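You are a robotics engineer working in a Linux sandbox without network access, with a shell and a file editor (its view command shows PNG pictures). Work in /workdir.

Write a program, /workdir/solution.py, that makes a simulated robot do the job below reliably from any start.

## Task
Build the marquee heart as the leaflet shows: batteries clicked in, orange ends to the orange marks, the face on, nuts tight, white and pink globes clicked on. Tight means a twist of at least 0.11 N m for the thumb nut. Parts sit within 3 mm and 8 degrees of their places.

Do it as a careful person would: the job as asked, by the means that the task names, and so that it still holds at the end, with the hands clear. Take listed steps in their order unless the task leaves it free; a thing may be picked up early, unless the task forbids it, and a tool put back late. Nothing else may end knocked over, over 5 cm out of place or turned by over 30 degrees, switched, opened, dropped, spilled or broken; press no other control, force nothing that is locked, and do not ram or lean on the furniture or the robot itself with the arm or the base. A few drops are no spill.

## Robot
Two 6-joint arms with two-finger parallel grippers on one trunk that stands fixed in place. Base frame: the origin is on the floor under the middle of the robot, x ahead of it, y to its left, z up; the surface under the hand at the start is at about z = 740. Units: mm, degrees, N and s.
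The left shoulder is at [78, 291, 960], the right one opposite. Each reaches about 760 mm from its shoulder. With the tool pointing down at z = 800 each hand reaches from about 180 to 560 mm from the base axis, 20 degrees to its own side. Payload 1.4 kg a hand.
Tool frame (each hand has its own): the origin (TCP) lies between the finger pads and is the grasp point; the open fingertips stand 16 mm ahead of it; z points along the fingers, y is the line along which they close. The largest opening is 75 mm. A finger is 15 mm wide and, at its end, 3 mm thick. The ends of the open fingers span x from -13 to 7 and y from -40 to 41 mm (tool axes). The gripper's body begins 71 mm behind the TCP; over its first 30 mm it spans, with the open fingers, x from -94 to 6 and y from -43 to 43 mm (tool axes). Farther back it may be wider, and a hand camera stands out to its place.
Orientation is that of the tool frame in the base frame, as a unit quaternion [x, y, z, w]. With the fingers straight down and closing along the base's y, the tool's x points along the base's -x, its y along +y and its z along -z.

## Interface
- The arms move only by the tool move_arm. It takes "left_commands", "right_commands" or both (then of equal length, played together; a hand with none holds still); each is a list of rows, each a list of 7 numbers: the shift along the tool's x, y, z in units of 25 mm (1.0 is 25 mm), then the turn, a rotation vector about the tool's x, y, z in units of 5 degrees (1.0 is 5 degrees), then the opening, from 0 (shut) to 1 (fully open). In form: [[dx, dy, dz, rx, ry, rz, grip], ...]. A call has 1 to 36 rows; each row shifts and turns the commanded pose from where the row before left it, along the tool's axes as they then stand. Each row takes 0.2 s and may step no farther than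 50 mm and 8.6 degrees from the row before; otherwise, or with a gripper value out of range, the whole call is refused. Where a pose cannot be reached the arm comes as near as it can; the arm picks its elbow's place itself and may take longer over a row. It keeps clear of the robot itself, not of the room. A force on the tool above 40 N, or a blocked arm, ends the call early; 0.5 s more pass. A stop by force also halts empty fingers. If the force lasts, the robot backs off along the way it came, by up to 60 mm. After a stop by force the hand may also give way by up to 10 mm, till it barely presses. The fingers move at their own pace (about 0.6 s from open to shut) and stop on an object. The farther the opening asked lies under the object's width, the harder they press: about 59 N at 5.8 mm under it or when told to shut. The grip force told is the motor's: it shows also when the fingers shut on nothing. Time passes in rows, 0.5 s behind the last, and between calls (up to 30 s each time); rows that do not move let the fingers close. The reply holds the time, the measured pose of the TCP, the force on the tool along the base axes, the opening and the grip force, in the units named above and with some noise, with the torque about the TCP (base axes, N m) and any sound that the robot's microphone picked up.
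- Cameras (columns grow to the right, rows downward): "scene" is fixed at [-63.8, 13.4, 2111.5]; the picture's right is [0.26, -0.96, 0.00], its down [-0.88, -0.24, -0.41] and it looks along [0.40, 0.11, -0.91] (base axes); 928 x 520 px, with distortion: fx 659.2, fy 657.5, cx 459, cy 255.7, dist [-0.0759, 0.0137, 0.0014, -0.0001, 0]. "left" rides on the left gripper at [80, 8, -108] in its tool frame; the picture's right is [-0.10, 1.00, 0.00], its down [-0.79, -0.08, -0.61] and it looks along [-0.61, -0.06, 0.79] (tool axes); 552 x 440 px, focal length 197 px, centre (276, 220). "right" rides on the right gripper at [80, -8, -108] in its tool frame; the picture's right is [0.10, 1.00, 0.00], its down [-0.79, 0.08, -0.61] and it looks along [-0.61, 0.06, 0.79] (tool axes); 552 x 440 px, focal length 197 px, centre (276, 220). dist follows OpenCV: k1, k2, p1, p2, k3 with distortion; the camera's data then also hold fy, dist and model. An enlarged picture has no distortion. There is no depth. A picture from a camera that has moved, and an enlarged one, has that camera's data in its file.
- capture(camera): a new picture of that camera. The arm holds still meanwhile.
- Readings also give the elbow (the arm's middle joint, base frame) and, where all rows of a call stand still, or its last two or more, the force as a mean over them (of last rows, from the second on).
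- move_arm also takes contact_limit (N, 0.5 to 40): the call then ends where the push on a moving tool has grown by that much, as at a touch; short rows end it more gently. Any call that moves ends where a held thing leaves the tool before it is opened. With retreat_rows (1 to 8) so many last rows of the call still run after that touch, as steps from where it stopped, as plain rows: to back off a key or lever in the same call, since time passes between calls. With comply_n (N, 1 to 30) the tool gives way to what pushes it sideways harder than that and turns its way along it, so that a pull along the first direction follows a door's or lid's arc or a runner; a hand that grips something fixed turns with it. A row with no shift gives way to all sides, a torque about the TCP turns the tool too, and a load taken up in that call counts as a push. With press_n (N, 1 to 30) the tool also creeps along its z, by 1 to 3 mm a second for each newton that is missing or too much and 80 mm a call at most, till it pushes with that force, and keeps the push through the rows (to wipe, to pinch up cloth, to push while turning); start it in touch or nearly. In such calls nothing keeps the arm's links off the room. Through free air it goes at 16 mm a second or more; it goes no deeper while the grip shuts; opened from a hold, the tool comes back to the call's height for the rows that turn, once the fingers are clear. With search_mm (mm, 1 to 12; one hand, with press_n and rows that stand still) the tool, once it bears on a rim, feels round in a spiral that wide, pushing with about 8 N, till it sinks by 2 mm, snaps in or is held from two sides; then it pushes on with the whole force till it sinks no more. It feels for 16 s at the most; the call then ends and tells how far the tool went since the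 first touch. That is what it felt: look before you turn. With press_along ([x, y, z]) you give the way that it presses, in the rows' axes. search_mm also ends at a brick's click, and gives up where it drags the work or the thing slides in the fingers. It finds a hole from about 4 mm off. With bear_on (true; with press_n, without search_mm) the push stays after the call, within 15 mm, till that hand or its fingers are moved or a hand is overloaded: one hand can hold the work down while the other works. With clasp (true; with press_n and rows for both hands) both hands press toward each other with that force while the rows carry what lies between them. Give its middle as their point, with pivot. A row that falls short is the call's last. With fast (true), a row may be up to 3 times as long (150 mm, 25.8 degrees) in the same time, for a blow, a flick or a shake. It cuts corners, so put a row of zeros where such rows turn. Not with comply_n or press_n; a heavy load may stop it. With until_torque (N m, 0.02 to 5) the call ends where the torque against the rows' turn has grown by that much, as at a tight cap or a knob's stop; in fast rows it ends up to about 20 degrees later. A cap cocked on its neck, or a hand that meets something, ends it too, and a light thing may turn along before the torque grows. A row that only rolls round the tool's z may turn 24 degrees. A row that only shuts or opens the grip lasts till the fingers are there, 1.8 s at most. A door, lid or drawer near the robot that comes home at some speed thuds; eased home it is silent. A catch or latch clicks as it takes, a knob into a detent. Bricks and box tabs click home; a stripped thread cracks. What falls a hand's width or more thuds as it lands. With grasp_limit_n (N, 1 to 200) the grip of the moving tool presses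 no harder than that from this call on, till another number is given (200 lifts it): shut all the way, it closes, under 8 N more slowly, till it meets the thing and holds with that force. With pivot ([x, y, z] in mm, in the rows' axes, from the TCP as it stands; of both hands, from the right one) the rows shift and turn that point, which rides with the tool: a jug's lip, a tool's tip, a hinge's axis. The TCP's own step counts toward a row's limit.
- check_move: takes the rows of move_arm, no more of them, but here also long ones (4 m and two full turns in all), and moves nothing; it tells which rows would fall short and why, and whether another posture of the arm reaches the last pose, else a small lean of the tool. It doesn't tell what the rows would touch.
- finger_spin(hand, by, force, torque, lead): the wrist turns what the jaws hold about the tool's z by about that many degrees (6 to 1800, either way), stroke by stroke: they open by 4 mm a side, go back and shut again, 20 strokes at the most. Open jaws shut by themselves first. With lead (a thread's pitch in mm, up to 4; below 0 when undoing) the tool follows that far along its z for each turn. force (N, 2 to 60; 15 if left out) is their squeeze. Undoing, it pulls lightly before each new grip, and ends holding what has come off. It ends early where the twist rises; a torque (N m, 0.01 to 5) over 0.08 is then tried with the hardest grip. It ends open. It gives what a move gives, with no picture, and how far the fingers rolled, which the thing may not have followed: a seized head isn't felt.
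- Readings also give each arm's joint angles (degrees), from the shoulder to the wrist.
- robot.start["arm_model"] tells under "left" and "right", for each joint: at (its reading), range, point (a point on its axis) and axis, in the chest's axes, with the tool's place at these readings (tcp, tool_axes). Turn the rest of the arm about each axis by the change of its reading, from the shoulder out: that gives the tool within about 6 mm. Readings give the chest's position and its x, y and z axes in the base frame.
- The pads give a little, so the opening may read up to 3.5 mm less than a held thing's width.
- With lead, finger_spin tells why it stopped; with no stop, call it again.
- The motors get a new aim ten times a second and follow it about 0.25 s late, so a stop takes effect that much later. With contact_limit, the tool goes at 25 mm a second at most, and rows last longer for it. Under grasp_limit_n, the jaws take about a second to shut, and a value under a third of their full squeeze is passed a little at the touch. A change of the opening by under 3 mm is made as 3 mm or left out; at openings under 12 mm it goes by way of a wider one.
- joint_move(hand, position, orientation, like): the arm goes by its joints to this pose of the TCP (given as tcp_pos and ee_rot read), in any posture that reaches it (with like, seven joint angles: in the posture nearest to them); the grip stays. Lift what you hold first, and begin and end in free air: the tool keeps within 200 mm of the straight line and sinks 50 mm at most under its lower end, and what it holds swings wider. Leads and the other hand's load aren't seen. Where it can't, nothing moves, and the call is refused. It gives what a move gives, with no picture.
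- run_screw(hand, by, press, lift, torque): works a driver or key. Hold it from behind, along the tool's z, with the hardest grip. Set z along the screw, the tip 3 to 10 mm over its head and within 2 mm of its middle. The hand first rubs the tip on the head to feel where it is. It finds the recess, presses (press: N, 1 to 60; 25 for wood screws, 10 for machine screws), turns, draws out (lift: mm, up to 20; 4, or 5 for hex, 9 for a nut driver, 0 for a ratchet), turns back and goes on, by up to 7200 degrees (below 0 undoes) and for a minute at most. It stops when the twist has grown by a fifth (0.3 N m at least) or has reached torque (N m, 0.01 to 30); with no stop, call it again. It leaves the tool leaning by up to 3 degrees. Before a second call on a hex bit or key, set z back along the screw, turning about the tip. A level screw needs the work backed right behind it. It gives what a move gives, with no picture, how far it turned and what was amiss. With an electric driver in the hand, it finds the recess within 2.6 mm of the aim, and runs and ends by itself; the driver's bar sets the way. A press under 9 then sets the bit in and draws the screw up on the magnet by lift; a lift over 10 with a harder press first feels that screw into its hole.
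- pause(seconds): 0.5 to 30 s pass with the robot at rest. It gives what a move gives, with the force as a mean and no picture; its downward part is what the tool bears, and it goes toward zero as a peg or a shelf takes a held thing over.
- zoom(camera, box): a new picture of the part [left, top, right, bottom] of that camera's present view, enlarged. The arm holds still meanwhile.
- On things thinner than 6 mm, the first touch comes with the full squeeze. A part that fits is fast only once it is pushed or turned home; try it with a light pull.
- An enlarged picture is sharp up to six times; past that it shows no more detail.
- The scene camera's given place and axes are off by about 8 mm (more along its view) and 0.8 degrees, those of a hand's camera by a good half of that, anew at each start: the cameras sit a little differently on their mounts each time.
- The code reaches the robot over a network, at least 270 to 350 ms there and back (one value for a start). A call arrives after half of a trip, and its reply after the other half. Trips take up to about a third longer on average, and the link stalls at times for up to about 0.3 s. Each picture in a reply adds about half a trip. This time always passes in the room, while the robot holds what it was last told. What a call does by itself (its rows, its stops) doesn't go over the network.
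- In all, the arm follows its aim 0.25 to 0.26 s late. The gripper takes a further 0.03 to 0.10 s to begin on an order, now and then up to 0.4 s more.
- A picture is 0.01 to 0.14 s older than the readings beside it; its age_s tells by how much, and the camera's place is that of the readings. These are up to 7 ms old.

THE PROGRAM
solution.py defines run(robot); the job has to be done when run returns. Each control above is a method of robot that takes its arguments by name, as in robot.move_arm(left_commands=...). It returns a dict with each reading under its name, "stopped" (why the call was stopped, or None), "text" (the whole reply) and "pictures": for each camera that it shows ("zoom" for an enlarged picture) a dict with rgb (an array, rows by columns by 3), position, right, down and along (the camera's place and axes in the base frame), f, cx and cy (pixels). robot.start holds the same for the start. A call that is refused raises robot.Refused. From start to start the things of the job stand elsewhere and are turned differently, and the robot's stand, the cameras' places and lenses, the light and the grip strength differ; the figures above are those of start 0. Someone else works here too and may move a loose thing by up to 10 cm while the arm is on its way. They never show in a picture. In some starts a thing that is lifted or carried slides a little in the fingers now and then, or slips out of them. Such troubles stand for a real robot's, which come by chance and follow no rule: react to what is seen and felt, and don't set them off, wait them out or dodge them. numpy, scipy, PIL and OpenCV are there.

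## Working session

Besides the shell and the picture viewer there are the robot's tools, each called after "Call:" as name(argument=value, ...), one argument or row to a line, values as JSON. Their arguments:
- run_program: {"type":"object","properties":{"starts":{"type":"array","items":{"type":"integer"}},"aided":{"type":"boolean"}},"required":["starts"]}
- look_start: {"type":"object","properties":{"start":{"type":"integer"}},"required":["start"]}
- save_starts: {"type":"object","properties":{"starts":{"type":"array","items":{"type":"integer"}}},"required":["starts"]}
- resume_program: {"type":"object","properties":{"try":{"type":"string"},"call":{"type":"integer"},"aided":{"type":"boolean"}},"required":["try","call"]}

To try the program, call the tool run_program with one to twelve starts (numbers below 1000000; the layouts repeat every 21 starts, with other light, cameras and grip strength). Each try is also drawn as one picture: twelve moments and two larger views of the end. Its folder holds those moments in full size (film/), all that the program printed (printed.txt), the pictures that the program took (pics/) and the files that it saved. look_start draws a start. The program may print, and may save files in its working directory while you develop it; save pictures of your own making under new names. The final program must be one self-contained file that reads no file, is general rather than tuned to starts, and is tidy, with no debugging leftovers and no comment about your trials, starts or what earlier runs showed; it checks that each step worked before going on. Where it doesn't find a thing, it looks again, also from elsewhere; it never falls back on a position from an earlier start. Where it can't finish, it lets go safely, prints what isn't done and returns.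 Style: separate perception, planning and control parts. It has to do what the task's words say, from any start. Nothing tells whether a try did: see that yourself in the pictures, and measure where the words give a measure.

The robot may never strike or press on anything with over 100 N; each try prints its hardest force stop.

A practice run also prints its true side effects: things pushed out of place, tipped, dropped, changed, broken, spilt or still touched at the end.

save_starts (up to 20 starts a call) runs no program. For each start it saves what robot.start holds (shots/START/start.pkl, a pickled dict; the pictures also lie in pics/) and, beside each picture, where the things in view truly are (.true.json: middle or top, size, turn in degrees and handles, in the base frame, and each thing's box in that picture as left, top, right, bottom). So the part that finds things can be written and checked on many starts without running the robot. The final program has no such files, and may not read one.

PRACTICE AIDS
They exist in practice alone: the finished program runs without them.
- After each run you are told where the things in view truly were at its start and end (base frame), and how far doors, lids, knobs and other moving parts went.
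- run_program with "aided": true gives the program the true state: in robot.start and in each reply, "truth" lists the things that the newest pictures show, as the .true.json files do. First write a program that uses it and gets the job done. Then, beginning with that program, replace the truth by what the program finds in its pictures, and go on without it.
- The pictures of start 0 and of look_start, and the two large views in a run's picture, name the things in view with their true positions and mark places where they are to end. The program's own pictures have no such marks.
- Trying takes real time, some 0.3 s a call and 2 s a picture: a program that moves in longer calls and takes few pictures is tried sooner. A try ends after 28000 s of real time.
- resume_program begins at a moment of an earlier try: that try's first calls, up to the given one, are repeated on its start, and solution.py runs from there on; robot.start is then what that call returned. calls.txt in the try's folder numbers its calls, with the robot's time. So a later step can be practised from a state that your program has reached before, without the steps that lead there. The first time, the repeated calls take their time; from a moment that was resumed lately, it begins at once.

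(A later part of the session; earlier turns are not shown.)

```bash
cd /workdir && sed -n 1,345p src/20_perception.py
```

```text
# ======================================================================================
# Perception
# ======================================================================================

PICTURE = np.array([552, 440])

# Weights of red, green and blue in which a thing is brighter than what lies round it.
REDNESS, WARMTH, LIGHT = np.array([1.0, -1.0, 0.0]), np.array([1.0, 0.0, -1.0]), np.array([0.2, 0.4, 0.4])
PINKNESS, BRASS = np.array([0.5, -1.4, 0.9]), np.array([0.1, 1.1, -1.2])
WHITE_ON_RED, WHITE_ON_WOOD = np.array([-0.5, 1.0, 0.0]), np.array([-0.7, 0.0, 1.0])


def grey_of(rgb, tint=np.ones(3), tolerance=0.4):
    """The colour that the grey table has in a picture, given a rough idea of it."""
    colours = np.asarray(rgb, float)[::6, ::6].reshape(-1, 3)
    evened = colours * tint.mean() / tint
    grey = colours[(evened.min(1) > 80) & (np.ptp(evened, axis=1) < tolerance * evened.max(1))]
    return np.median(grey, 0) if len(grey) > 300 else 160 * tint / tint.mean()


class View:
    """A hand camera's picture, with the state of the arm that took it."""

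    def __init__(self, picture, tint, model, q, slack, opening):
        self.model, self.q, self.slack, self.opening = model, q, slack, opening
        self.f, self.centre = picture["f"], np.array([picture["cx"], picture["cy"]]) - 0.5
        self.rgb = np.asarray(picture["rgb"], np.uint8)
        self.grey = grey_of(self.rgb, tint, 0.15)
        self.smooth = cv2.GaussianBlur(self.rgb, (0, 0), 0.8)
        self.place()

    def place(self):
        """Works out where the picture was taken and what the hand hides, by the arm's model as it stands."""
        self.tool = self.model.true_pose(self.q, self.slack)
        self.camera = self.tool @ self.model.mount
        self.eye = pos(self.camera)
        self.open = cv2.rectangle(np.ones(PICTURE[::-1], np.uint8), (0, 0), PICTURE - 1, 0, 5)
        self.hide(carry(self.tool, part) for part in hand_solids(self.opening))

    def bring_in_line(self, point, eye, other):
        """Shifts the camera so that its line of sight to a point meets that from an eye to another point."""
        across = unit(np.cross(point - self.eye, other - eye))
        self.camera = shifted(self.tool @ self.model.mount, across * (across @ (other - point)))
        self.eye = pos(self.camera)

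    def hide(self, solids):
        for hull in map(self.hull, solids):
            cv2.polylines(cv2.fillConvexPoly(self.open, hull, 0), [hull], True, 0, 3 + round(self.f / 70))

    def depth(self, points):
        return np.maximum((points - self.eye) @ axis_of(self.camera), 1)

    def project(self, points):
        seen = (points - self.eye) @ rot(self.camera)
        return seen[..., :2] / np.maximum(seen[..., 2:], 1) * self.f + self.centre

    def rays(self, pixels):
        return at_height((pixels - self.centre) / self.f, 1) @ rot(self.camera).T

    def on_level(self, pixels, z):
        rays = self.rays(pixels)
        return self.eye + rays * ((z - self.eye[2]) / np.minimum(rays[..., 2], -1e-3))[..., None]

    def colours(self, pixels):
        """The colours at a grid of pixels, with the table's grey as 1."""
        rgb = cv2.remap(self.smooth, pixels.astype(np.float32), None, cv2.INTER_LINEAR,
                        borderMode=cv2.BORDER_REPLICATE)
        return rgb / self.grey.astype(np.float32)

    def hull(self, corners):
        return cv2.convexHull(np.round(np.clip(self.project(corners), -2e4, 2e4)).astype(np.int32))

    def shows(self, points):
        """Which of these points are in the picture and not behind the hand."""
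        return lookup(self.open, self.project(points)) > 0

    def cover(self, solids):
        """For each pixel, the depth of the nearest of these solids; 0 on the hand and the border."""
        depths = self.open * np.int16(9999)
        for depth, i in sorted(((self.depth(solid.mean(0)), i) for i, solid in enumerate(solids)), reverse=True):
            cv2.fillConvexPoly(depths, self.hull(solids[i]), int(depth))
        return depths * self.open


def lookup(image, pixels):
    pixels = np.round(np.clip(pixels, 0, PICTURE - 1)).astype(int)
    return image[pixels[..., 1], pixels[..., 0]]


@dataclass
class Shape:
    """What a thing looks like: convex solids and upright walls, each with its colour weights."""
    solids: list  # (corners, weights or None if its outline isn't used)
    walls: list = field(default_factory=list)  # (points, normals, z if seen, z if turned away, weights)
    slabs: list = field(default_factory=list)  # solids that hide nothing
    rings: list = field(default_factory=list)  # circles on the end faces: (radius, z, weights)
    bands: list = field(default_factory=list)  # circles round its side: (radius, z, weights of what lies above)
    any_contrast: bool = False  # whether other changes of colour count as edges, too
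    mirrors: bool = False  # whether its side, seen nearly along the axis, looks like what lies behind it

    def edges(self, view, pose, others):
        """Points on the outlines in view, with their normals in the picture and their colour weights."""
        solids = [carry(pose, corners) for corners, _ in self.solids]
        parts, eye = [], carry(inverse(pose), view.eye)
        for corners, (_, weights) in zip(solids, self.solids):
            if weights is not None and not (self.mirrors and abs(unit(eye)[2]) > np.cos(17 * DEG)):
                parts.append((*silhouette(view, corners), weights, -14))
        for radius, z, weights in self.rings:
            if unit(eye - z * Z)[2] * np.sign(z) > 0.3:
                parts.append((*silhouette(view, carry(pose, lathe((radius, z), count=40))), weights, 14))
        for radius, z, weights in self.bands:
            points = carry(pose, lathe((radius, z), count=60)[circle(60) @ unit(eye[:2]) > 0.5])
            downhill = view.project(points) - view.project(points + axis_of(pose))
            parts.append((points, downhill[:, ::-1] * (-1, 1), weights, 24))
        for points, normals, z_seen, z_away, weights in self.walls:
            points = at_height(points, np.where(np.sum((eye[:2] - points) * normals, 1) > 0, z_seen, z_away))
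            ahead = points + at_height(normals[:, ::-1] * (1, -1), 0)
            points, ahead = carry(pose, points), carry(pose, ahead)
            parts.append((points, view.project(ahead) - view.project(points), weights, 14))
        counts = [len(part[0]) for part in parts]
        points, tangents = (np.concatenate([part[i] for part in parts]) for i in (0, 1))
        weights, nearer = (np.repeat([part[i] for part in parts], counts, 0) for i in (2, 3))
        normals = unit(tangents[:, ::-1] * (1, -1))
        cover = view.cover([*solids, *others])
        clear = lookup(cover, view.project(points) + 3 * normals) > np.maximum(view.depth(points) - nearer, 0)
        return points[clear], normals[clear], weights[clear]


def silhouette(view, corners):
    """Points round a convex solid's outline, with its tangents in the picture."""
    pixels = np.clip(view.project(corners), -2e4, 2e4)
    order = cv2.convexHull(pixels.astype(np.float32), returnPoints=False)[:, 0]
    order = np.r_[order, order[0]]
    sides = np.diff(pixels[order], axis=0)
    gone = np.r_[0, np.cumsum(length(sides))]
    marks = np.linspace(0, gone[-1], int(np.clip(gone[-1] / 4, 6, 100)), endpoint=False)
    points = np.stack([np.interp(marks, gone, corners[order, i]) for i in range(3)], 1)
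    return points, sides[np.clip(np.searchsorted(gone, marks) - 1, 0, None)]


def find_edges(view, points, normals, weights, reach, any_contrast):
    """How many pixels out along each normal the picture's edge lies, and its contrast."""
    steps = np.maximum(reach * view.f / view.depth(points), 3.0) / 14
    offsets = steps[:, None] * np.arange(-18, 19)
    colours = view.colours(view.project(points)[:, None] + offsets[..., None] * normals[:, None])
    gap = int(np.clip(round(1.2 / np.median(steps)), 1, 3))
    change = ndimage.gaussian_filter1d(np.roll(colours, gap, 1) - np.roll(colours, -gap, 1), gap / 3, axis=1)
    fall = np.sum(change * weights[:, None], -1)
    if any_contrast:
        fall = np.maximum(fall, 0.4 * length(change))
    best = 5 + np.argmax((fall * np.exp(-(np.arange(-18, 19) / 18) ** 2))[:, 5:-5], 1)
    before, peak, after = (fall[np.arange(len(best)), best + i] for i in (-1, 0, 1))
    fine = np.clip((after - before) / np.maximum(2 * (2 * peak - before - after), 1e-6), -1, 1)
    return (best - 18 + fine) * steps, peak


@dataclass
class Sighting:
    """A pose fitted to pictures, of which view is the last."""
    view: View
    camera: np.ndarray  # where the camera was taken to be
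    pose: np.ndarray
    weight: np.ndarray  # inverse covariance of a twist of the pose, from the pictures alone
    count: int  # edge points that should show
    share: float  # of those, how many do

    @property
    def merit(self):
        return self.count * (self.share - 0.5)


def edge_misses(view, shape, pose, others, reach):
    """For each point of the outline: its offset, the trust in it, pixels per mm, and its slopes."""
    points, normals, weights = shape.edges(view, pose, others)
    if len(points) < 3:
        return np.zeros((0, 10))
    offsets, contrast = find_edges(view, points, normals, weights, reach, shape.any_contrast)
    scale = view.f / view.depth(points)
    lean = np.sum(normals * (view.project(points) - view.centre), 1) / view.f
    push = np.c_[normals, -lean] @ rot(view.camera).T * scale[:, None]
    trust = np.clip((contrast - 0.015) / 0.04, 0, 1)
    return np.c_[offsets, trust, scale, push, np.cross(points - pos(pose), push), np.ones(len(push))]


def fit(views, shape, guess, spread, others=(), reaches=(4, 2, 1)):
    """Fits a shape's edges to pictures. spread is how far off the guess may be, as a twist.

    Edges are sought within each of the reaches (mm) in turn. A seventh unknown takes up blur.
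    """
    prior = np.diag(1 / np.r_[spread, 0.25] ** 2)
    pose = guess
    for reach in reaches:
        misses = np.concatenate([edge_misses(view, shape, pose, others, reach) for view in views])
        if len(misses) < 8:
            return Sighting(views[-1], views[-1].camera, guess, np.zeros((6, 6)), len(misses), 0.0)
        (offsets, trust, scale), slopes, step = misses[:, :3].T, misses[:, 3:], np.zeros(7)
        for tolerance in np.geomspace(reach, reach / 4, 5):
            tolerance = np.maximum(tolerance * scale, 1.0)
            belief = trust / (1 + ((offsets - slopes @ step) / tolerance) ** 2) ** 2 / tolerance ** 2
            weight = slopes.T @ (belief[:, None] * slopes)
            pull = prior @ np.r_[twist_between(pose, guess), 0]
            step = np.linalg.solve(weight + prior, slopes.T @ (belief * offsets) + pull)
        pose = nudged(pose, step[:6])
    share = np.mean(trust * (np.abs(offsets - slopes @ step) < np.maximum(0.45 * scale, 1.2)))
    weight = weight[:6, :6] - np.outer(weight[:6, 6], weight[6, :6]) / (weight[6, 6] + prior[6, 6])
    return Sighting(views[-1], views[-1].camera, pose, weight, len(misses), share)


def inset(corners, by):
    """A polygon with its sides moved inward."""
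    sides = unit(np.roll(corners, -1, 0) - corners)[:, ::-1] * (1, -1)
    before = np.roll(sides, 1, 0)
    return corners - by * (sides + before) / (1 + np.sum(sides * before, 1))[:, None]


def rim_solids(wall, low, high):
    ring = np.stack([OUTLINE, inset(OUTLINE, wall)], 1)
    pieces = np.concatenate([ring, np.roll(ring, -1, 0)], 1)
    return [(prism(piece, low, high), None) for piece in pieces]


def hole_walls(centres, radius, z_seen, z_away, weights):
    return [(centre + radius * circle(16), -circle(16), z_seen, z_away, weights) for centre in centres]


def make_shapes():
    outer, outward = along_polygon(OUTLINE, 4)
    inner, inward = along_polygon(inset(OUTLINE, BOX_WALL)[::-1], 4)
    cone = ((POST_RADIUS, POST_SHOULDER), (POST_TIP_RADIUS, POST_TOP))
    posts = [(lathe((POST_RADIUS, BOX_FLOOR), *cone, centre=post), WHITE_ON_WOOD) for post in POSTS]
    post_tops = [(lathe(*cone, centre=post), WHITE_ON_RED) for post in POSTS]
    post_tops += rim_solids(FACE_WALL, BOX_HEIGHT, BOX_HEIGHT + FACE_HEIGHT)
    leds = [lathe((LED_RADIUS, POST_TOP), (LED_RADIUS, LED_TOP), centre=post) for post in POSTS]
    studs = [lathe((STUD_RADIUS, DECK), (STUD_RADIUS, STUD_TOP), centre=stud) for stud in STUDS]
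    spacers = [lathe((6, BOX_FLOOR), (6, BOX_HEIGHT), centre=stud) for stud in STUDS]
    holders = [block((side * HOLDER_GAP, side * HOLDER_END), (y - 10.5, y + 10.5), (BOX_FLOOR, HOLDER_TOP))
               for _, y in HOLDERS for side in (-1, 1)]
    beds = [block((-HOLDER_END, HOLDER_END), (y - 10.5, y + 10.5), (BOX_FLOOR, HOLDER_FLOOR)) for _, y in HOLDERS]
    halves = [OUTLINE[side * OUTLINE[:, 0] >= 0] for side in (-1, 1)]
    ball = lathe(*(BALL * circle(40)[np.arange(-10, 11)]), count=40)
    neck = lathe((NECK_RADIUS, -NECK_END), (NECK_RADIUS, -9))
    return {
        "box": Shape(rim_solids(BOX_WALL, 0, BOX_HEIGHT) + posts
                     + [(solid, None) for solid in leds + studs + spacers + holders],
                     [(outer, outward, BOX_HEIGHT, BOX_HEIGHT, WARMTH + 0.15 * LIGHT),
                      (inner, inward, BOX_HEIGHT, BOX_HEIGHT, 0.5 * WARMTH + 0.5 * LIGHT)],
                     beds + [prism(half, 0, BOX_FLOOR) for half in halves]),
        "face": Shape(rim_solids(FACE_WALL, 0, FACE_HEIGHT),
                      [(outer, outward, 0, FACE_HEIGHT, REDNESS)]
                      + hole_walls(POSTS, POST_HOLE, 0, FACE_PLATE, REDNESS)
                      + hole_walls(STUDS, STUD_HOLE, 0, FACE_PLATE, REDNESS),
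                      [prism(half, 0, FACE_PLATE) for half in halves]),
        "heart": Shape(post_tops, [(outer, outward, BOX_HEIGHT, BOX_HEIGHT + FACE_HEIGHT, REDNESS)]),
        "post tops": Shape(post_tops),
        "white globe": Shape([(ball, LIGHT), (neck, LIGHT)], any_contrast=True),
        "pink globe": Shape([(ball, PINKNESS), (neck, PINKNESS)], any_contrast=True),
        "nut": Shape([(lathe((NUT_RADIUS, -NUT_HALF), (NUT_RADIUS, NUT_HALF), count=40), BRASS),
                      (lathe((HUB_RADIUS, -HUB_END), (HUB_RADIUS, -NUT_HALF)), BRASS)],
                     rings=[(NUT_RADIUS, NUT_HALF, BRASS), (NUT_BORE, NUT_HALF, -BRASS), (NUT_RADIUS, -NUT_HALF, BRASS),
                            (HUB_RADIUS, -HUB_END, BRASS), (NUT_BORE + COUNTERSINK, -HUB_END, -BRASS),
                            (NUT_BORE, COUNTERSINK - HUB_END, -BRASS)], any_contrast=True, mirrors=True),
        "battery": Shape([(lathe((CELL_RADIUS, -CELL_HALF), (CELL_RADIUS, CELL_BAND)), -WARMTH),
                          (lathe((CELL_RADIUS, CELL_BAND), (CELL_RADIUS, CELL_HALF)), REDNESS)],
                         bands=[(CELL_RADIUS, CELL_BAND, WARMTH)], any_contrast=True),
    }


SHAPES = make_shapes()


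def spread_of(across, up, tilt, yaw):
    """How far off a pose may be, from mm and degrees."""
    return np.array([across, across, up, tilt * DEG, tilt * DEG, yaw * DEG])


def from_above(view, points):
    """The picture's colours at a grid of points, and which of the points are in view."""
    return view.colours(view.project(points)), view.shows(points)


def find_heart(view, kind, centre, radius):
    """The best match of the box, the face or the two together, within a radius of a point."""
    cell = 3.0
    ticks = np.arange(-radius - 150, radius + 150, cell)
    grid = np.stack(np.meshgrid(ticks, ticks), -1) + centre[:2]
    colours, seen = from_above(view, at_height(grid, TABLE + {"face": 10, "box": 16, "heart": 34}[kind]))
    red, green, blue = np.moveaxis(colours, -1, 0)
    alike = (blue < 0.8 * red) & (green > 0.72 * red) if kind == "box" else green + blue < 0.95 * red
    evidence = (seen * (2.0 * alike - 1)).astype(np.float32)
    matches = []
    for yaw in np.arange(0, 360, 8) * DEG:
        inside = np.zeros((101, 101), np.float32)
        cv2.fillPoly(inside, [np.round(OUTLINE @ about(Z, yaw)[:2, :2].T / cell + 50).astype(np.int32)], 1)
        template = 3 * inside - 2 * cv2.dilate(inside, np.ones((9, 9)))
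        _, score, _, corner = cv2.minMaxLoc(cv2.matchTemplate(evidence, template, cv2.TM_CCORR))
        matches.append((score, yaw, tuple(grid[corner[1] + 50, corner[0] + 50])))
    sightings = [fit([view], SHAPES[kind], frame(about(Z, yaw), at_height(place, TABLE)),
                     spread_of(20, 20, 4, 10), reaches=(16, 12, 8, 5, 3, 2, 1))
                 for _, yaw, place in sorted(matches)[-5:]]
    return max(sightings, key=lambda sighting: sighting.merit)


def locate_heart(views, kind):
    """The pose of the box, the face or the two together, from the picture that shows it best (or None)."""
    sightings = [find_heart(view, kind, view.on_level(PICTURE * (0.5, 0.35), TABLE), 200) for view in views]
    best = max(sightings, key=lambda sighting: sighting.merit)
    return best.pose if best.merit > 30 else None


def flat_on_table(pose):
    return frame(about(Z, yaw_of(pose)), at_height(pos(pose), TABLE))


def calibrate(models, landmarks):
    """Fits the arms' errors to lists of sightings, each list of one thing that lay flat on the table.

    Returns the poses of those things.
    """
    size = len(ArmModel.SPREAD)
    floor = np.diag(spread_of(0.3, 0.3, 0.1, 0.1) ** 2)
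    groups = []
    for model in models:
        seen = [(i, s) for i, sightings in enumerate(landmarks) for s in sightings if s.view.model is model]
        columns = [(i, s.view.q, s.view.slack, s.camera, s.pose,
                    np.linalg.inv(np.linalg.cholesky(np.linalg.inv(s.weight) + floor))) for i, s in seen]
        groups.append([np.array(column) for column in zip(*columns)])

    def adopt(values):
        for i, model in enumerate(models):
            model.errors = values[i * size:(i + 1) * size] * model.SPREAD
        places = values[len(models) * size:].reshape(-1, 3)
        return frame(about(Z, places[:, 2] * DEG), at_height(places, TABLE))

    def misses(values):
        poses = adopt(values)
        parts = [values[:len(models) * size]]
        for model, (index, q, slack, camera, pose, scale) in zip(models, groups):
            expected = camera @ inverse(model.true_pose(q, slack) @ model.mount) @ poses[index]
            miss = (scale @ twist_between(pose, expected)[..., None])[..., 0]
            parts.append((miss / (1 + (length(miss)[:, None] / 5) ** 2) ** 0.25).ravel())
        return np.concatenate(parts)

    first = [model.errors / model.SPREAD for model in models]
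    first += [np.r_[pos(seen[-1].pose)[:2], yaw_of(seen[-1].pose) / DEG] for seen in landmarks]
    return adopt(least_squares(misses, np.concatenate(first), max_nfev=25, ftol=1e-4).x)
```

```bash
cd /workdir && sed -n 346,680p src/20_perception.py
```

```text
@dataclass(eq=False)
class Thing:
    kind: str
    pose: np.ndarray
    quality: float = 0.0  # how well it was seen
    views: dict = field(default_factory=dict)  # close looks at it as it now lies, with where each showed it
    seat: np.ndarray = None  # its pose in the frame of the box, once it is built in
    tries: int = 0  # how often it has been chosen
    rests: tuple = ()  # the poses in which it was lately put down

    @property
    def centre(self):
        return pos(self.pose)

    @property
    def axis(self):
        return axis_of(self.pose)

    @property
    def solids(self):
        return [carry(self.pose, corners) for corners, _ in SHAPES[self.kind].solids]

    @property
    def bulk(self):
        return self.solids + [carry(self.pose, corners) for corners in SHAPES[self.kind].slabs]


def looks_like(kind, colours):
    """Which colours are those of this kind of thing (of a battery: its blue part)."""
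    red, green, blue = np.moveaxis(colours, -1, 0)
    if kind == "white globe":
        return (green > 0.7) & (red < 1.22 * green) & (blue > 0.8 * green) & (blue < 1.12 * red)
    if kind == "pink globe":
        return (red > 1.25 * green) & (blue > 1.1 * green) & (blue > 0.5 * red) & (red > 0.45)
    if kind == "nut":
        return (green - blue > 0.33 * red) & (green > 0.6 * red) & (red > 0.2)
    if kind == "orange":
        return (green < 0.66 * red) & (green > 0.42 * red) & (blue < 0.62 * green) & (red > 0.6)
    return (blue > 1.4 * red) & (blue > 0.3)


def roundness(view, light, grid, cell):
    """For each point of a grid, how much of a ball's outline shows round it."""
    slope = np.stack(np.gradient(light)[::-1], -1)
    slope = (slope / np.maximum(length(slope), 0.03)[..., None]).astype(np.float32)
    lean = (grid - view.eye)[..., :2] / (view.eye - grid)[..., 2:]
    cells = np.stack(np.indices(light.shape)[::-1], -1)
    total = 0
    for way in circle(20):
        stretched = way + lean * (lean @ way / (1 + np.hypot(1, length(lean))))[..., None]
        there = cv2.remap(slope, (cells + stretched * BALL / cell).astype(np.float32), None, cv2.INTER_NEAREST)
        total = total + (there @ way) ** 4 / 20
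    return cv2.GaussianBlur(total, (0, 0), 0.7) - 0.1


def spots(view, kind, centre, radius):
    """Points near centre where the picture has a patch of that kind's colour and size."""
    cell = 1.5
    ticks = np.arange(-radius - 24, radius + 24, cell)
    grid = at_height(np.stack(np.meshgrid(ticks, ticks), -1) + centre[:2], centre[2])
    colours, seen = from_above(view, grid)
    score = cv2.GaussianBlur(np.float32(looks_like(kind, colours) & seen), (0, 0), 6 / cell)
    if kind == "white globe":
        score = (score > 0.75) * roundness(view, colours @ LIGHT, grid, cell)
    peaks = (score == ndimage.maximum_filter(score, 13)) & (score > 0.33) & (length(grid - centre) < radius)
    labels, count = ndimage.label(ndimage.binary_dilation(peaks, iterations=2))
    return [grid[labels == i].mean(0) for i in range(1, count + 1)]


def likely_poses(view, kind, spot):
    """The ways in which a thing that shows at this spot may be lying."""
    around = at_height(circle(12), 0)
    if kind == "nut":
        return [frame_along(axis, spot + shift * axis) for axis in (Z, -Z, *around) for shift in (0, 3.5)]
    if kind == "battery":
        orange = looks_like("orange", view.colours(view.project(
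            spot + np.arange(12, 42, 2)[:, None, None] * at_height(circle(72), 0))))
        axis = at_height(circle(72), 0)[np.argmax(ndimage.uniform_filter1d(orange.mean(0), 5, mode="wrap"))]
        return [frame_along(axis, spot + shift * axis) for shift in (0, 4, 8, 12, 16)]
    axes = [Z, *(around + 0.15 * Z), *(around[::2] - 0.7 * Z), *(around[1::2] + Z)]
    return [frame_along(axis, spot) for axis in axes]


def has_colour(view, thing):
    middle = thing.centre - (thing.kind == "battery") * 8 * thing.axis
    ring = view.project(middle) + circle(16) * 5.5 * view.f / view.depth(middle)
    return looks_like(thing.kind, view.colours(ring[None])).mean() > 0.45


def fit_leaning(views, shape, spot, others):
    """The best fit of a part that leans on something at a spot."""
    axes = np.r_[at_height(circle(8), 1), at_height(circle(8), -1)]
    return max((fit(views, shape, frame_along(axis, spot), spread_of(4, 5, 15, 20), others, (4, 2, 2, 1))
                for axis in axes), key=lambda sighting: sighting.merit)


def fit_held(view, kind, hold, slack):
    """How a thing sits in the fingers: within slack (mm) of a given hold, unless it has clearly slid."""
    shape = SHAPES[kind]
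    stayed = fit([view], shape, view.tool @ hold, slack * spread_of(1, 1, 1.5, 1.5), reaches=(slack + 1, 1.5, 1))
    if stayed.share > 0.85:
        return stayed
    slides = [np.r_[0.82 * shift, -hold[1, 3], 0.57 * shift, 0, tilt * DEG, 0]
              for shift, tilt in product(np.arange(-7.5, 8, 2.5), (-36, -18, 0, 18, 36))]
    slid = max((fit([view], shape, view.tool @ nudged(hold, slide), spread_of(1.5, 1.5, 6, 6), reaches=(2, 1.5, 1))
                for slide in slides), key=lambda sighting: sighting.merit)
    return slid if slid.share > max(stayed.share + 0.14, 0.6) else stayed


def marked_end(views, box, holder):
    """The direction along the box's x in which a battery holder has its orange mark."""
    ends = [carry(box, at_height(holder + np.c_[np.full(9, side * (HOLDER_END - 2)), -6:6:9j], HOLDER_TOP))
            for side in (-1, 1)]
    looks = [from_above(view, np.array(ends)) for view in views]
    redness = sum((colours @ REDNESS).sum(1) for colours, seen in looks if seen.all())
    return X if redness[1] > redness[0] else -X


def sharpness(view, points):
    """How well a picture shows these points: from near, from above and enlarged."""
    sight = view.eye - points
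    return view.shows(points) * 60 * view.f ** 0.3 * sight[..., 2] ** 2 / length(sight) ** 3


def mosaic(views, height):
    """The colours of the map's cells at a height over the table, each from the pictures that show it best."""
    grid = at_height(GRID[::2, ::2] + 0.5, TABLE + height)
    total, weights = 0, 1e-30
    for view in views:
        weight = sharpness(view, grid)[..., None] ** 10
        total, weights = total + weight * view.colours(view.project(grid)), weights + weight
    return cv2.resize(np.float32(total / weights), GRID_SHAPE[::-1])


def patches(mask, width, area):
    """The outlines of a mask's patches that are at least so wide and so large."""
    solid = cv2.morphologyEx(np.uint8(mask), cv2.MORPH_OPEN, np.ones((width, width)))
    outlines = cv2.findContours(solid, cv2.RETR_EXTERNAL, cv2.CHAIN_APPROX_SIMPLE)[0]
    return [outline for outline in outlines if cv2.contourArea(outline) >= area]


def filled(outline):
    return cv2.fillPoly(np.zeros(GRID_SHAPE, np.uint8), [np.int32(np.round(outline))], 1) > 0


def rectangle_round(outline):
    return filled(cv2.boxPoints(cv2.minAreaRect(outline)))


def distance_from(mask):
    return cv2.distanceTransform(np.uint8(~mask), cv2.DIST_L2, 5)


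def footprint(heart):
    return filled((carry(heart.pose, at_height(OUTLINE, 0))[:, :2] - GRID_ORIGIN)[:, ::-1])


class Scene:
    """What is known of the table and of the things on it."""

    def __init__(self):
        x, y = np.moveaxis(GRID, -1, 0)
        self.walls = np.uint8(np.select([y < -590, in_trunk(GRID)], [WALL, 235]))
        self.ground = np.maximum(self.walls, np.uint8(np.clip(2 * (x - 600), 40, WALL)))
        self.level = np.zeros(GRID_SHAPE, np.uint8)  # the height of what things lie on
        self.open_table = np.ones(GRID_SHAPE, bool)
        self.front = 0  # x of the table's edge
        self.box = self.face = None
        self.parts = []

    @property
    def things(self):
        return [thing for thing in (self.box, self.face, *self.parts) if thing]

    @property
    def box_looks(self):
        return "box" if self.face.seat is None else "heart"

    def loose(self, kind):
        return [thing for thing in self.things if thing.kind == kind and thing.seat is None]

    def move_box(self, pose):
        """Notes where the box now stands, with all that is built into it."""
        propped_up = angle_between(axis_of(pose), Z) > 1.2 * DEG and pose[2, 3] > TABLE + 1.5
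        self.box.pose = pose if propped_up else flat_on_table(pose)
        for thing in self.things:
            if thing.seat is not None:
                thing.pose = self.box.pose @ thing.seat

    def solids_near(self, point, radius, but=()):
        return [solid for thing in self.things if thing not in but
                for solid in thing.solids if length(solid[0] - point) < radius]

    def map_table(self, views):
        """Finds the table's edge, the boards with their pegs, and the leaflet and the cartons behind."""
        colours = mosaic(views, BOARD_HEIGHT + 2)
        red, green, blue = np.moveaxis(colours, -1, 0)
        x, y = np.moveaxis(GRID, -1, 0)
        grey = (np.abs(red - blue) < 0.16 * green) & (green > 0.65)
        self.front = GRID_ORIGIN[0] + np.argmax(grey.mean(1) > 0.55)
        table = x >= self.front
        spare = table & (distance_from(footprint(self.box) | footprint(self.face)) > 14)

        tall = (x > 880) | ((x > 720) & (y > 470))
        pictures = patches(spare & (x > 580) & (green < 0.8 * red) & (blue > 0.9 * green), 9, 2500)
        if pictures:
            tall |= distance_from(rectangle_round(np.concatenate(pictures))) < 30
        boards = np.zeros(GRID_SHAPE, bool)
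        brown = (blue < np.where(green < 0.78, 0.88, 0.75) * red) & (blue < green)
        brown |= distance_from(looks_like("battery", colours)) < 6
        for outline in patches(spare & ~tall & brown, 27, 3000):
            patch = filled(outline)
            if x[patch].min() > 650:
                tall |= patch
            else:
                rectangle = rectangle_round(outline)
                boards |= rectangle if patch.sum() > 0.7 * rectangle.sum() else patch
        wood = np.median(green[boards]) if boards.any() else 1
        pegs = boards & (green > 1.45 * wood) & (blue < 0.85 * green) & (blue > 0.55 * green)

        self.level = np.uint8(BOARD_HEIGHT * boards)
        heights = self.level + PEG_HEIGHT * pegs + 2.2 * np.cumsum(tall, 0)
        self.ground = np.maximum(self.walls, np.uint8(heights.clip(max=WALL)))
        self.open_table = table & (self.ground < 30) & (x < 830)

    def support(self, point):
        """The z of what a thing at this point lies on."""
        for heart, height in ((self.face, FACE_PLATE), (self.box, BOX_FLOOR)):
            if cv2.pointPolygonTest(np.float32(OUTLINE), carry(inverse(heart.pose), point)[:2].tolist(), False) > 0:
                return heart.centre[2] + height
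        return TABLE + on_map(self.level, point)

    def lift_of(self, thing):
        return min(solid[:, 2].min() for solid in thing.solids) - self.support(thing.centre)

    def likelihood(self, thing, expected):
        """Up to 1, by how well a thing could rest in its pose, and whether that is the expected one."""
        toppling = "globe" in thing.kind and 8 * DEG < angle_between(thing.axis, Z) < 48 * DEG
        surprising = expected and angle_between(thing.axis, expected.axis) > 15 * DEG
        resting = np.interp(abs(self.lift_of(thing)), (3, 7), (1, 0.75))
        return resting * (0.3 if toppling else 1) * (0.9 if surprising else 1)

    def identify(self, views, kind, spot, expected=None):
        """The thing of that kind at a spot, if the pictures bear it out."""
        shape, others = SHAPES[kind], self.solids_near(spot, 70, but=[expected])
        if "globe" in kind:
            ball = Shape(shape.solids[:1], any_contrast=shape.any_contrast)
            ball = fit(views, ball, frame(position=spot), spread_of(5, 6, 1, 1), others, (5, 3, 2))
            if ball.share < 0.35:
                return None
            spot = pos(ball.pose)

        def refined(guesses, reaches):
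            tilts = [15 if "globe" in kind and guess[2, 2] < 0.99 else 0.7 for guess in guesses]
            tries = [fit(views, shape, guess, spread_of(4, 5, tilt, 20), others, reaches)
                     for guess, tilt in zip(guesses, tilts)]
            return sorted(tries, key=lambda seen: seen.merit * self.likelihood(Thing(kind, seen.pose), expected))

        guesses = [seen.pose for seen in refined(likely_poses(views[-1], kind, spot), (4, 2))[-4:]]
        if expected:
            guesses += [frame(rot(expected.pose), spot + shift) for shift in (ORIGIN, *at_height(3 * circle(6), 0))]
        best = refined(guesses, (2, 1))[-1]
        if kind == "nut" and best.share < 0.8:
            leaning = fit_leaning(views, shape, pos(best.pose), others)
            best = leaning if leaning.share > max(best.share + 0.12, 0.7) else best
        thing = Thing(kind, best.pose, best.share)
        unmistakable = kind == "nut" and best.share > 0.85  # brass takes on the colour of what it mirrors
        if best.share < 0.5 or best.count < 15 or not (unmistakable or has_colour(views[-1], thing)):
            return None
        sight = views[-1].eye - thing.centre
        thing.pose = shifted(thing.pose, sight / sight[2] * max(-1.5 - self.lift_of(thing), 0))
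        return thing

    def recheck(self, view, thing):
        """Revises a part's pose by a close picture. Returns whether it is still about where it was."""
        near = sorted(spots(view, thing.kind, thing.centre, 24), key=lambda spot: length(spot - thing.centre))
        for spot in near + [thing.centre]:
            seen = self.identify([view], thing.kind, spot, thing)
            if seen and not self.is_known(view, thing.kind, seen.centre, but=thing):
                earlier = [old for old, there in thing.views.items() if in_line(old, seen.centre, there, 6)
                           and angle_between(there - old.eye, seen.centre - view.eye) > 12 * DEG]
                if earlier:
                    old = max(earlier, key=lambda old: length(old.eye - view.eye))
                    old.bring_in_line(thing.views[old], view.eye, seen.centre)
                    seen = self.identify([old, view], thing.kind, seen.centre, thing) or seen
                thing.pose = fit([view], SHAPES[thing.kind], seen.pose, spread_of(2, 0.3, 0.3, 1), reaches=(2, 1)).pose
                thing.quality, thing.views[view] = seen.quality, thing.centre
                return True
        return False

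    def is_known(self, view, kind, point, also=(), but=None):
        return any(in_line(view, point, thing.centre) for thing in (*self.parts, *also)
                   if thing.kind == kind and thing is not but)

    def spot_things(self, views, kind, centre=None):
        """Things of a kind that show in the pictures (round a point, if one is given) and aren't known yet."""
        found = []
        for view in views:
            middle = view.on_level(PICTURE * (0.5, 0.35), TABLE) if centre is None else centre
            candidates = spots(view, kind, at_height(middle, TABLE + 14), 230)
            if self.face.seat is not None:
                candidates += spots(view, kind, self.box.centre + (DECK + 12) * Z, 120)
            for spot in candidates:
                rests = on_map(self.open_table, spot) and 0 < spot[2] - self.support(spot) < 25
                among_posts = kind != "battery" and self.support(spot) == TABLE + BOX_FLOOR
                if not rests or among_posts or self.is_known(view, kind, spot, found):
                    continue
                helpers = sorted((other for other in views if other.shows(spot) and length(other.eye - view.eye) > 60),
                                 key=lambda other: sharpness(other, spot))[-2:]
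                thing = self.identify([view], kind, spot)
                if thing and helpers:
                    thing = self.identify([*helpers, view], kind, thing.centre) or thing
                found += [thing] if thing and not self.is_known(view, kind, thing.centre, found) else []
        return found

    def take_stock(self, views, kind, centre=None, tries=0):
        """Adds the parts of a kind that the pictures show; of too many, the doubtful ones are left out.

        Returns whether all are now accounted for."""
        found = self.spot_things(views, kind, centre)
        for thing in found:
            thing.tries = tries
        ranked = sorted([part for part in self.parts if part.kind == kind] + found,
                        key=lambda part: (part.seat is None, -part.quality))
        kept = [part for i, part in enumerate(ranked) if i < PARTS[kind] or part.quality > 0.72]
        self.parts = [part for part in self.parts if part.kind != kind] + kept
        return sum(part.seat is not None or part.quality > 0.68 for part in kept) >= PARTS[kind]


def in_line(view, a, b, within=17):
    """Whether two points show at nearly the same place."""
    return length(view.project(a) - view.project(b)) * view.depth(a) / view.f < within
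```

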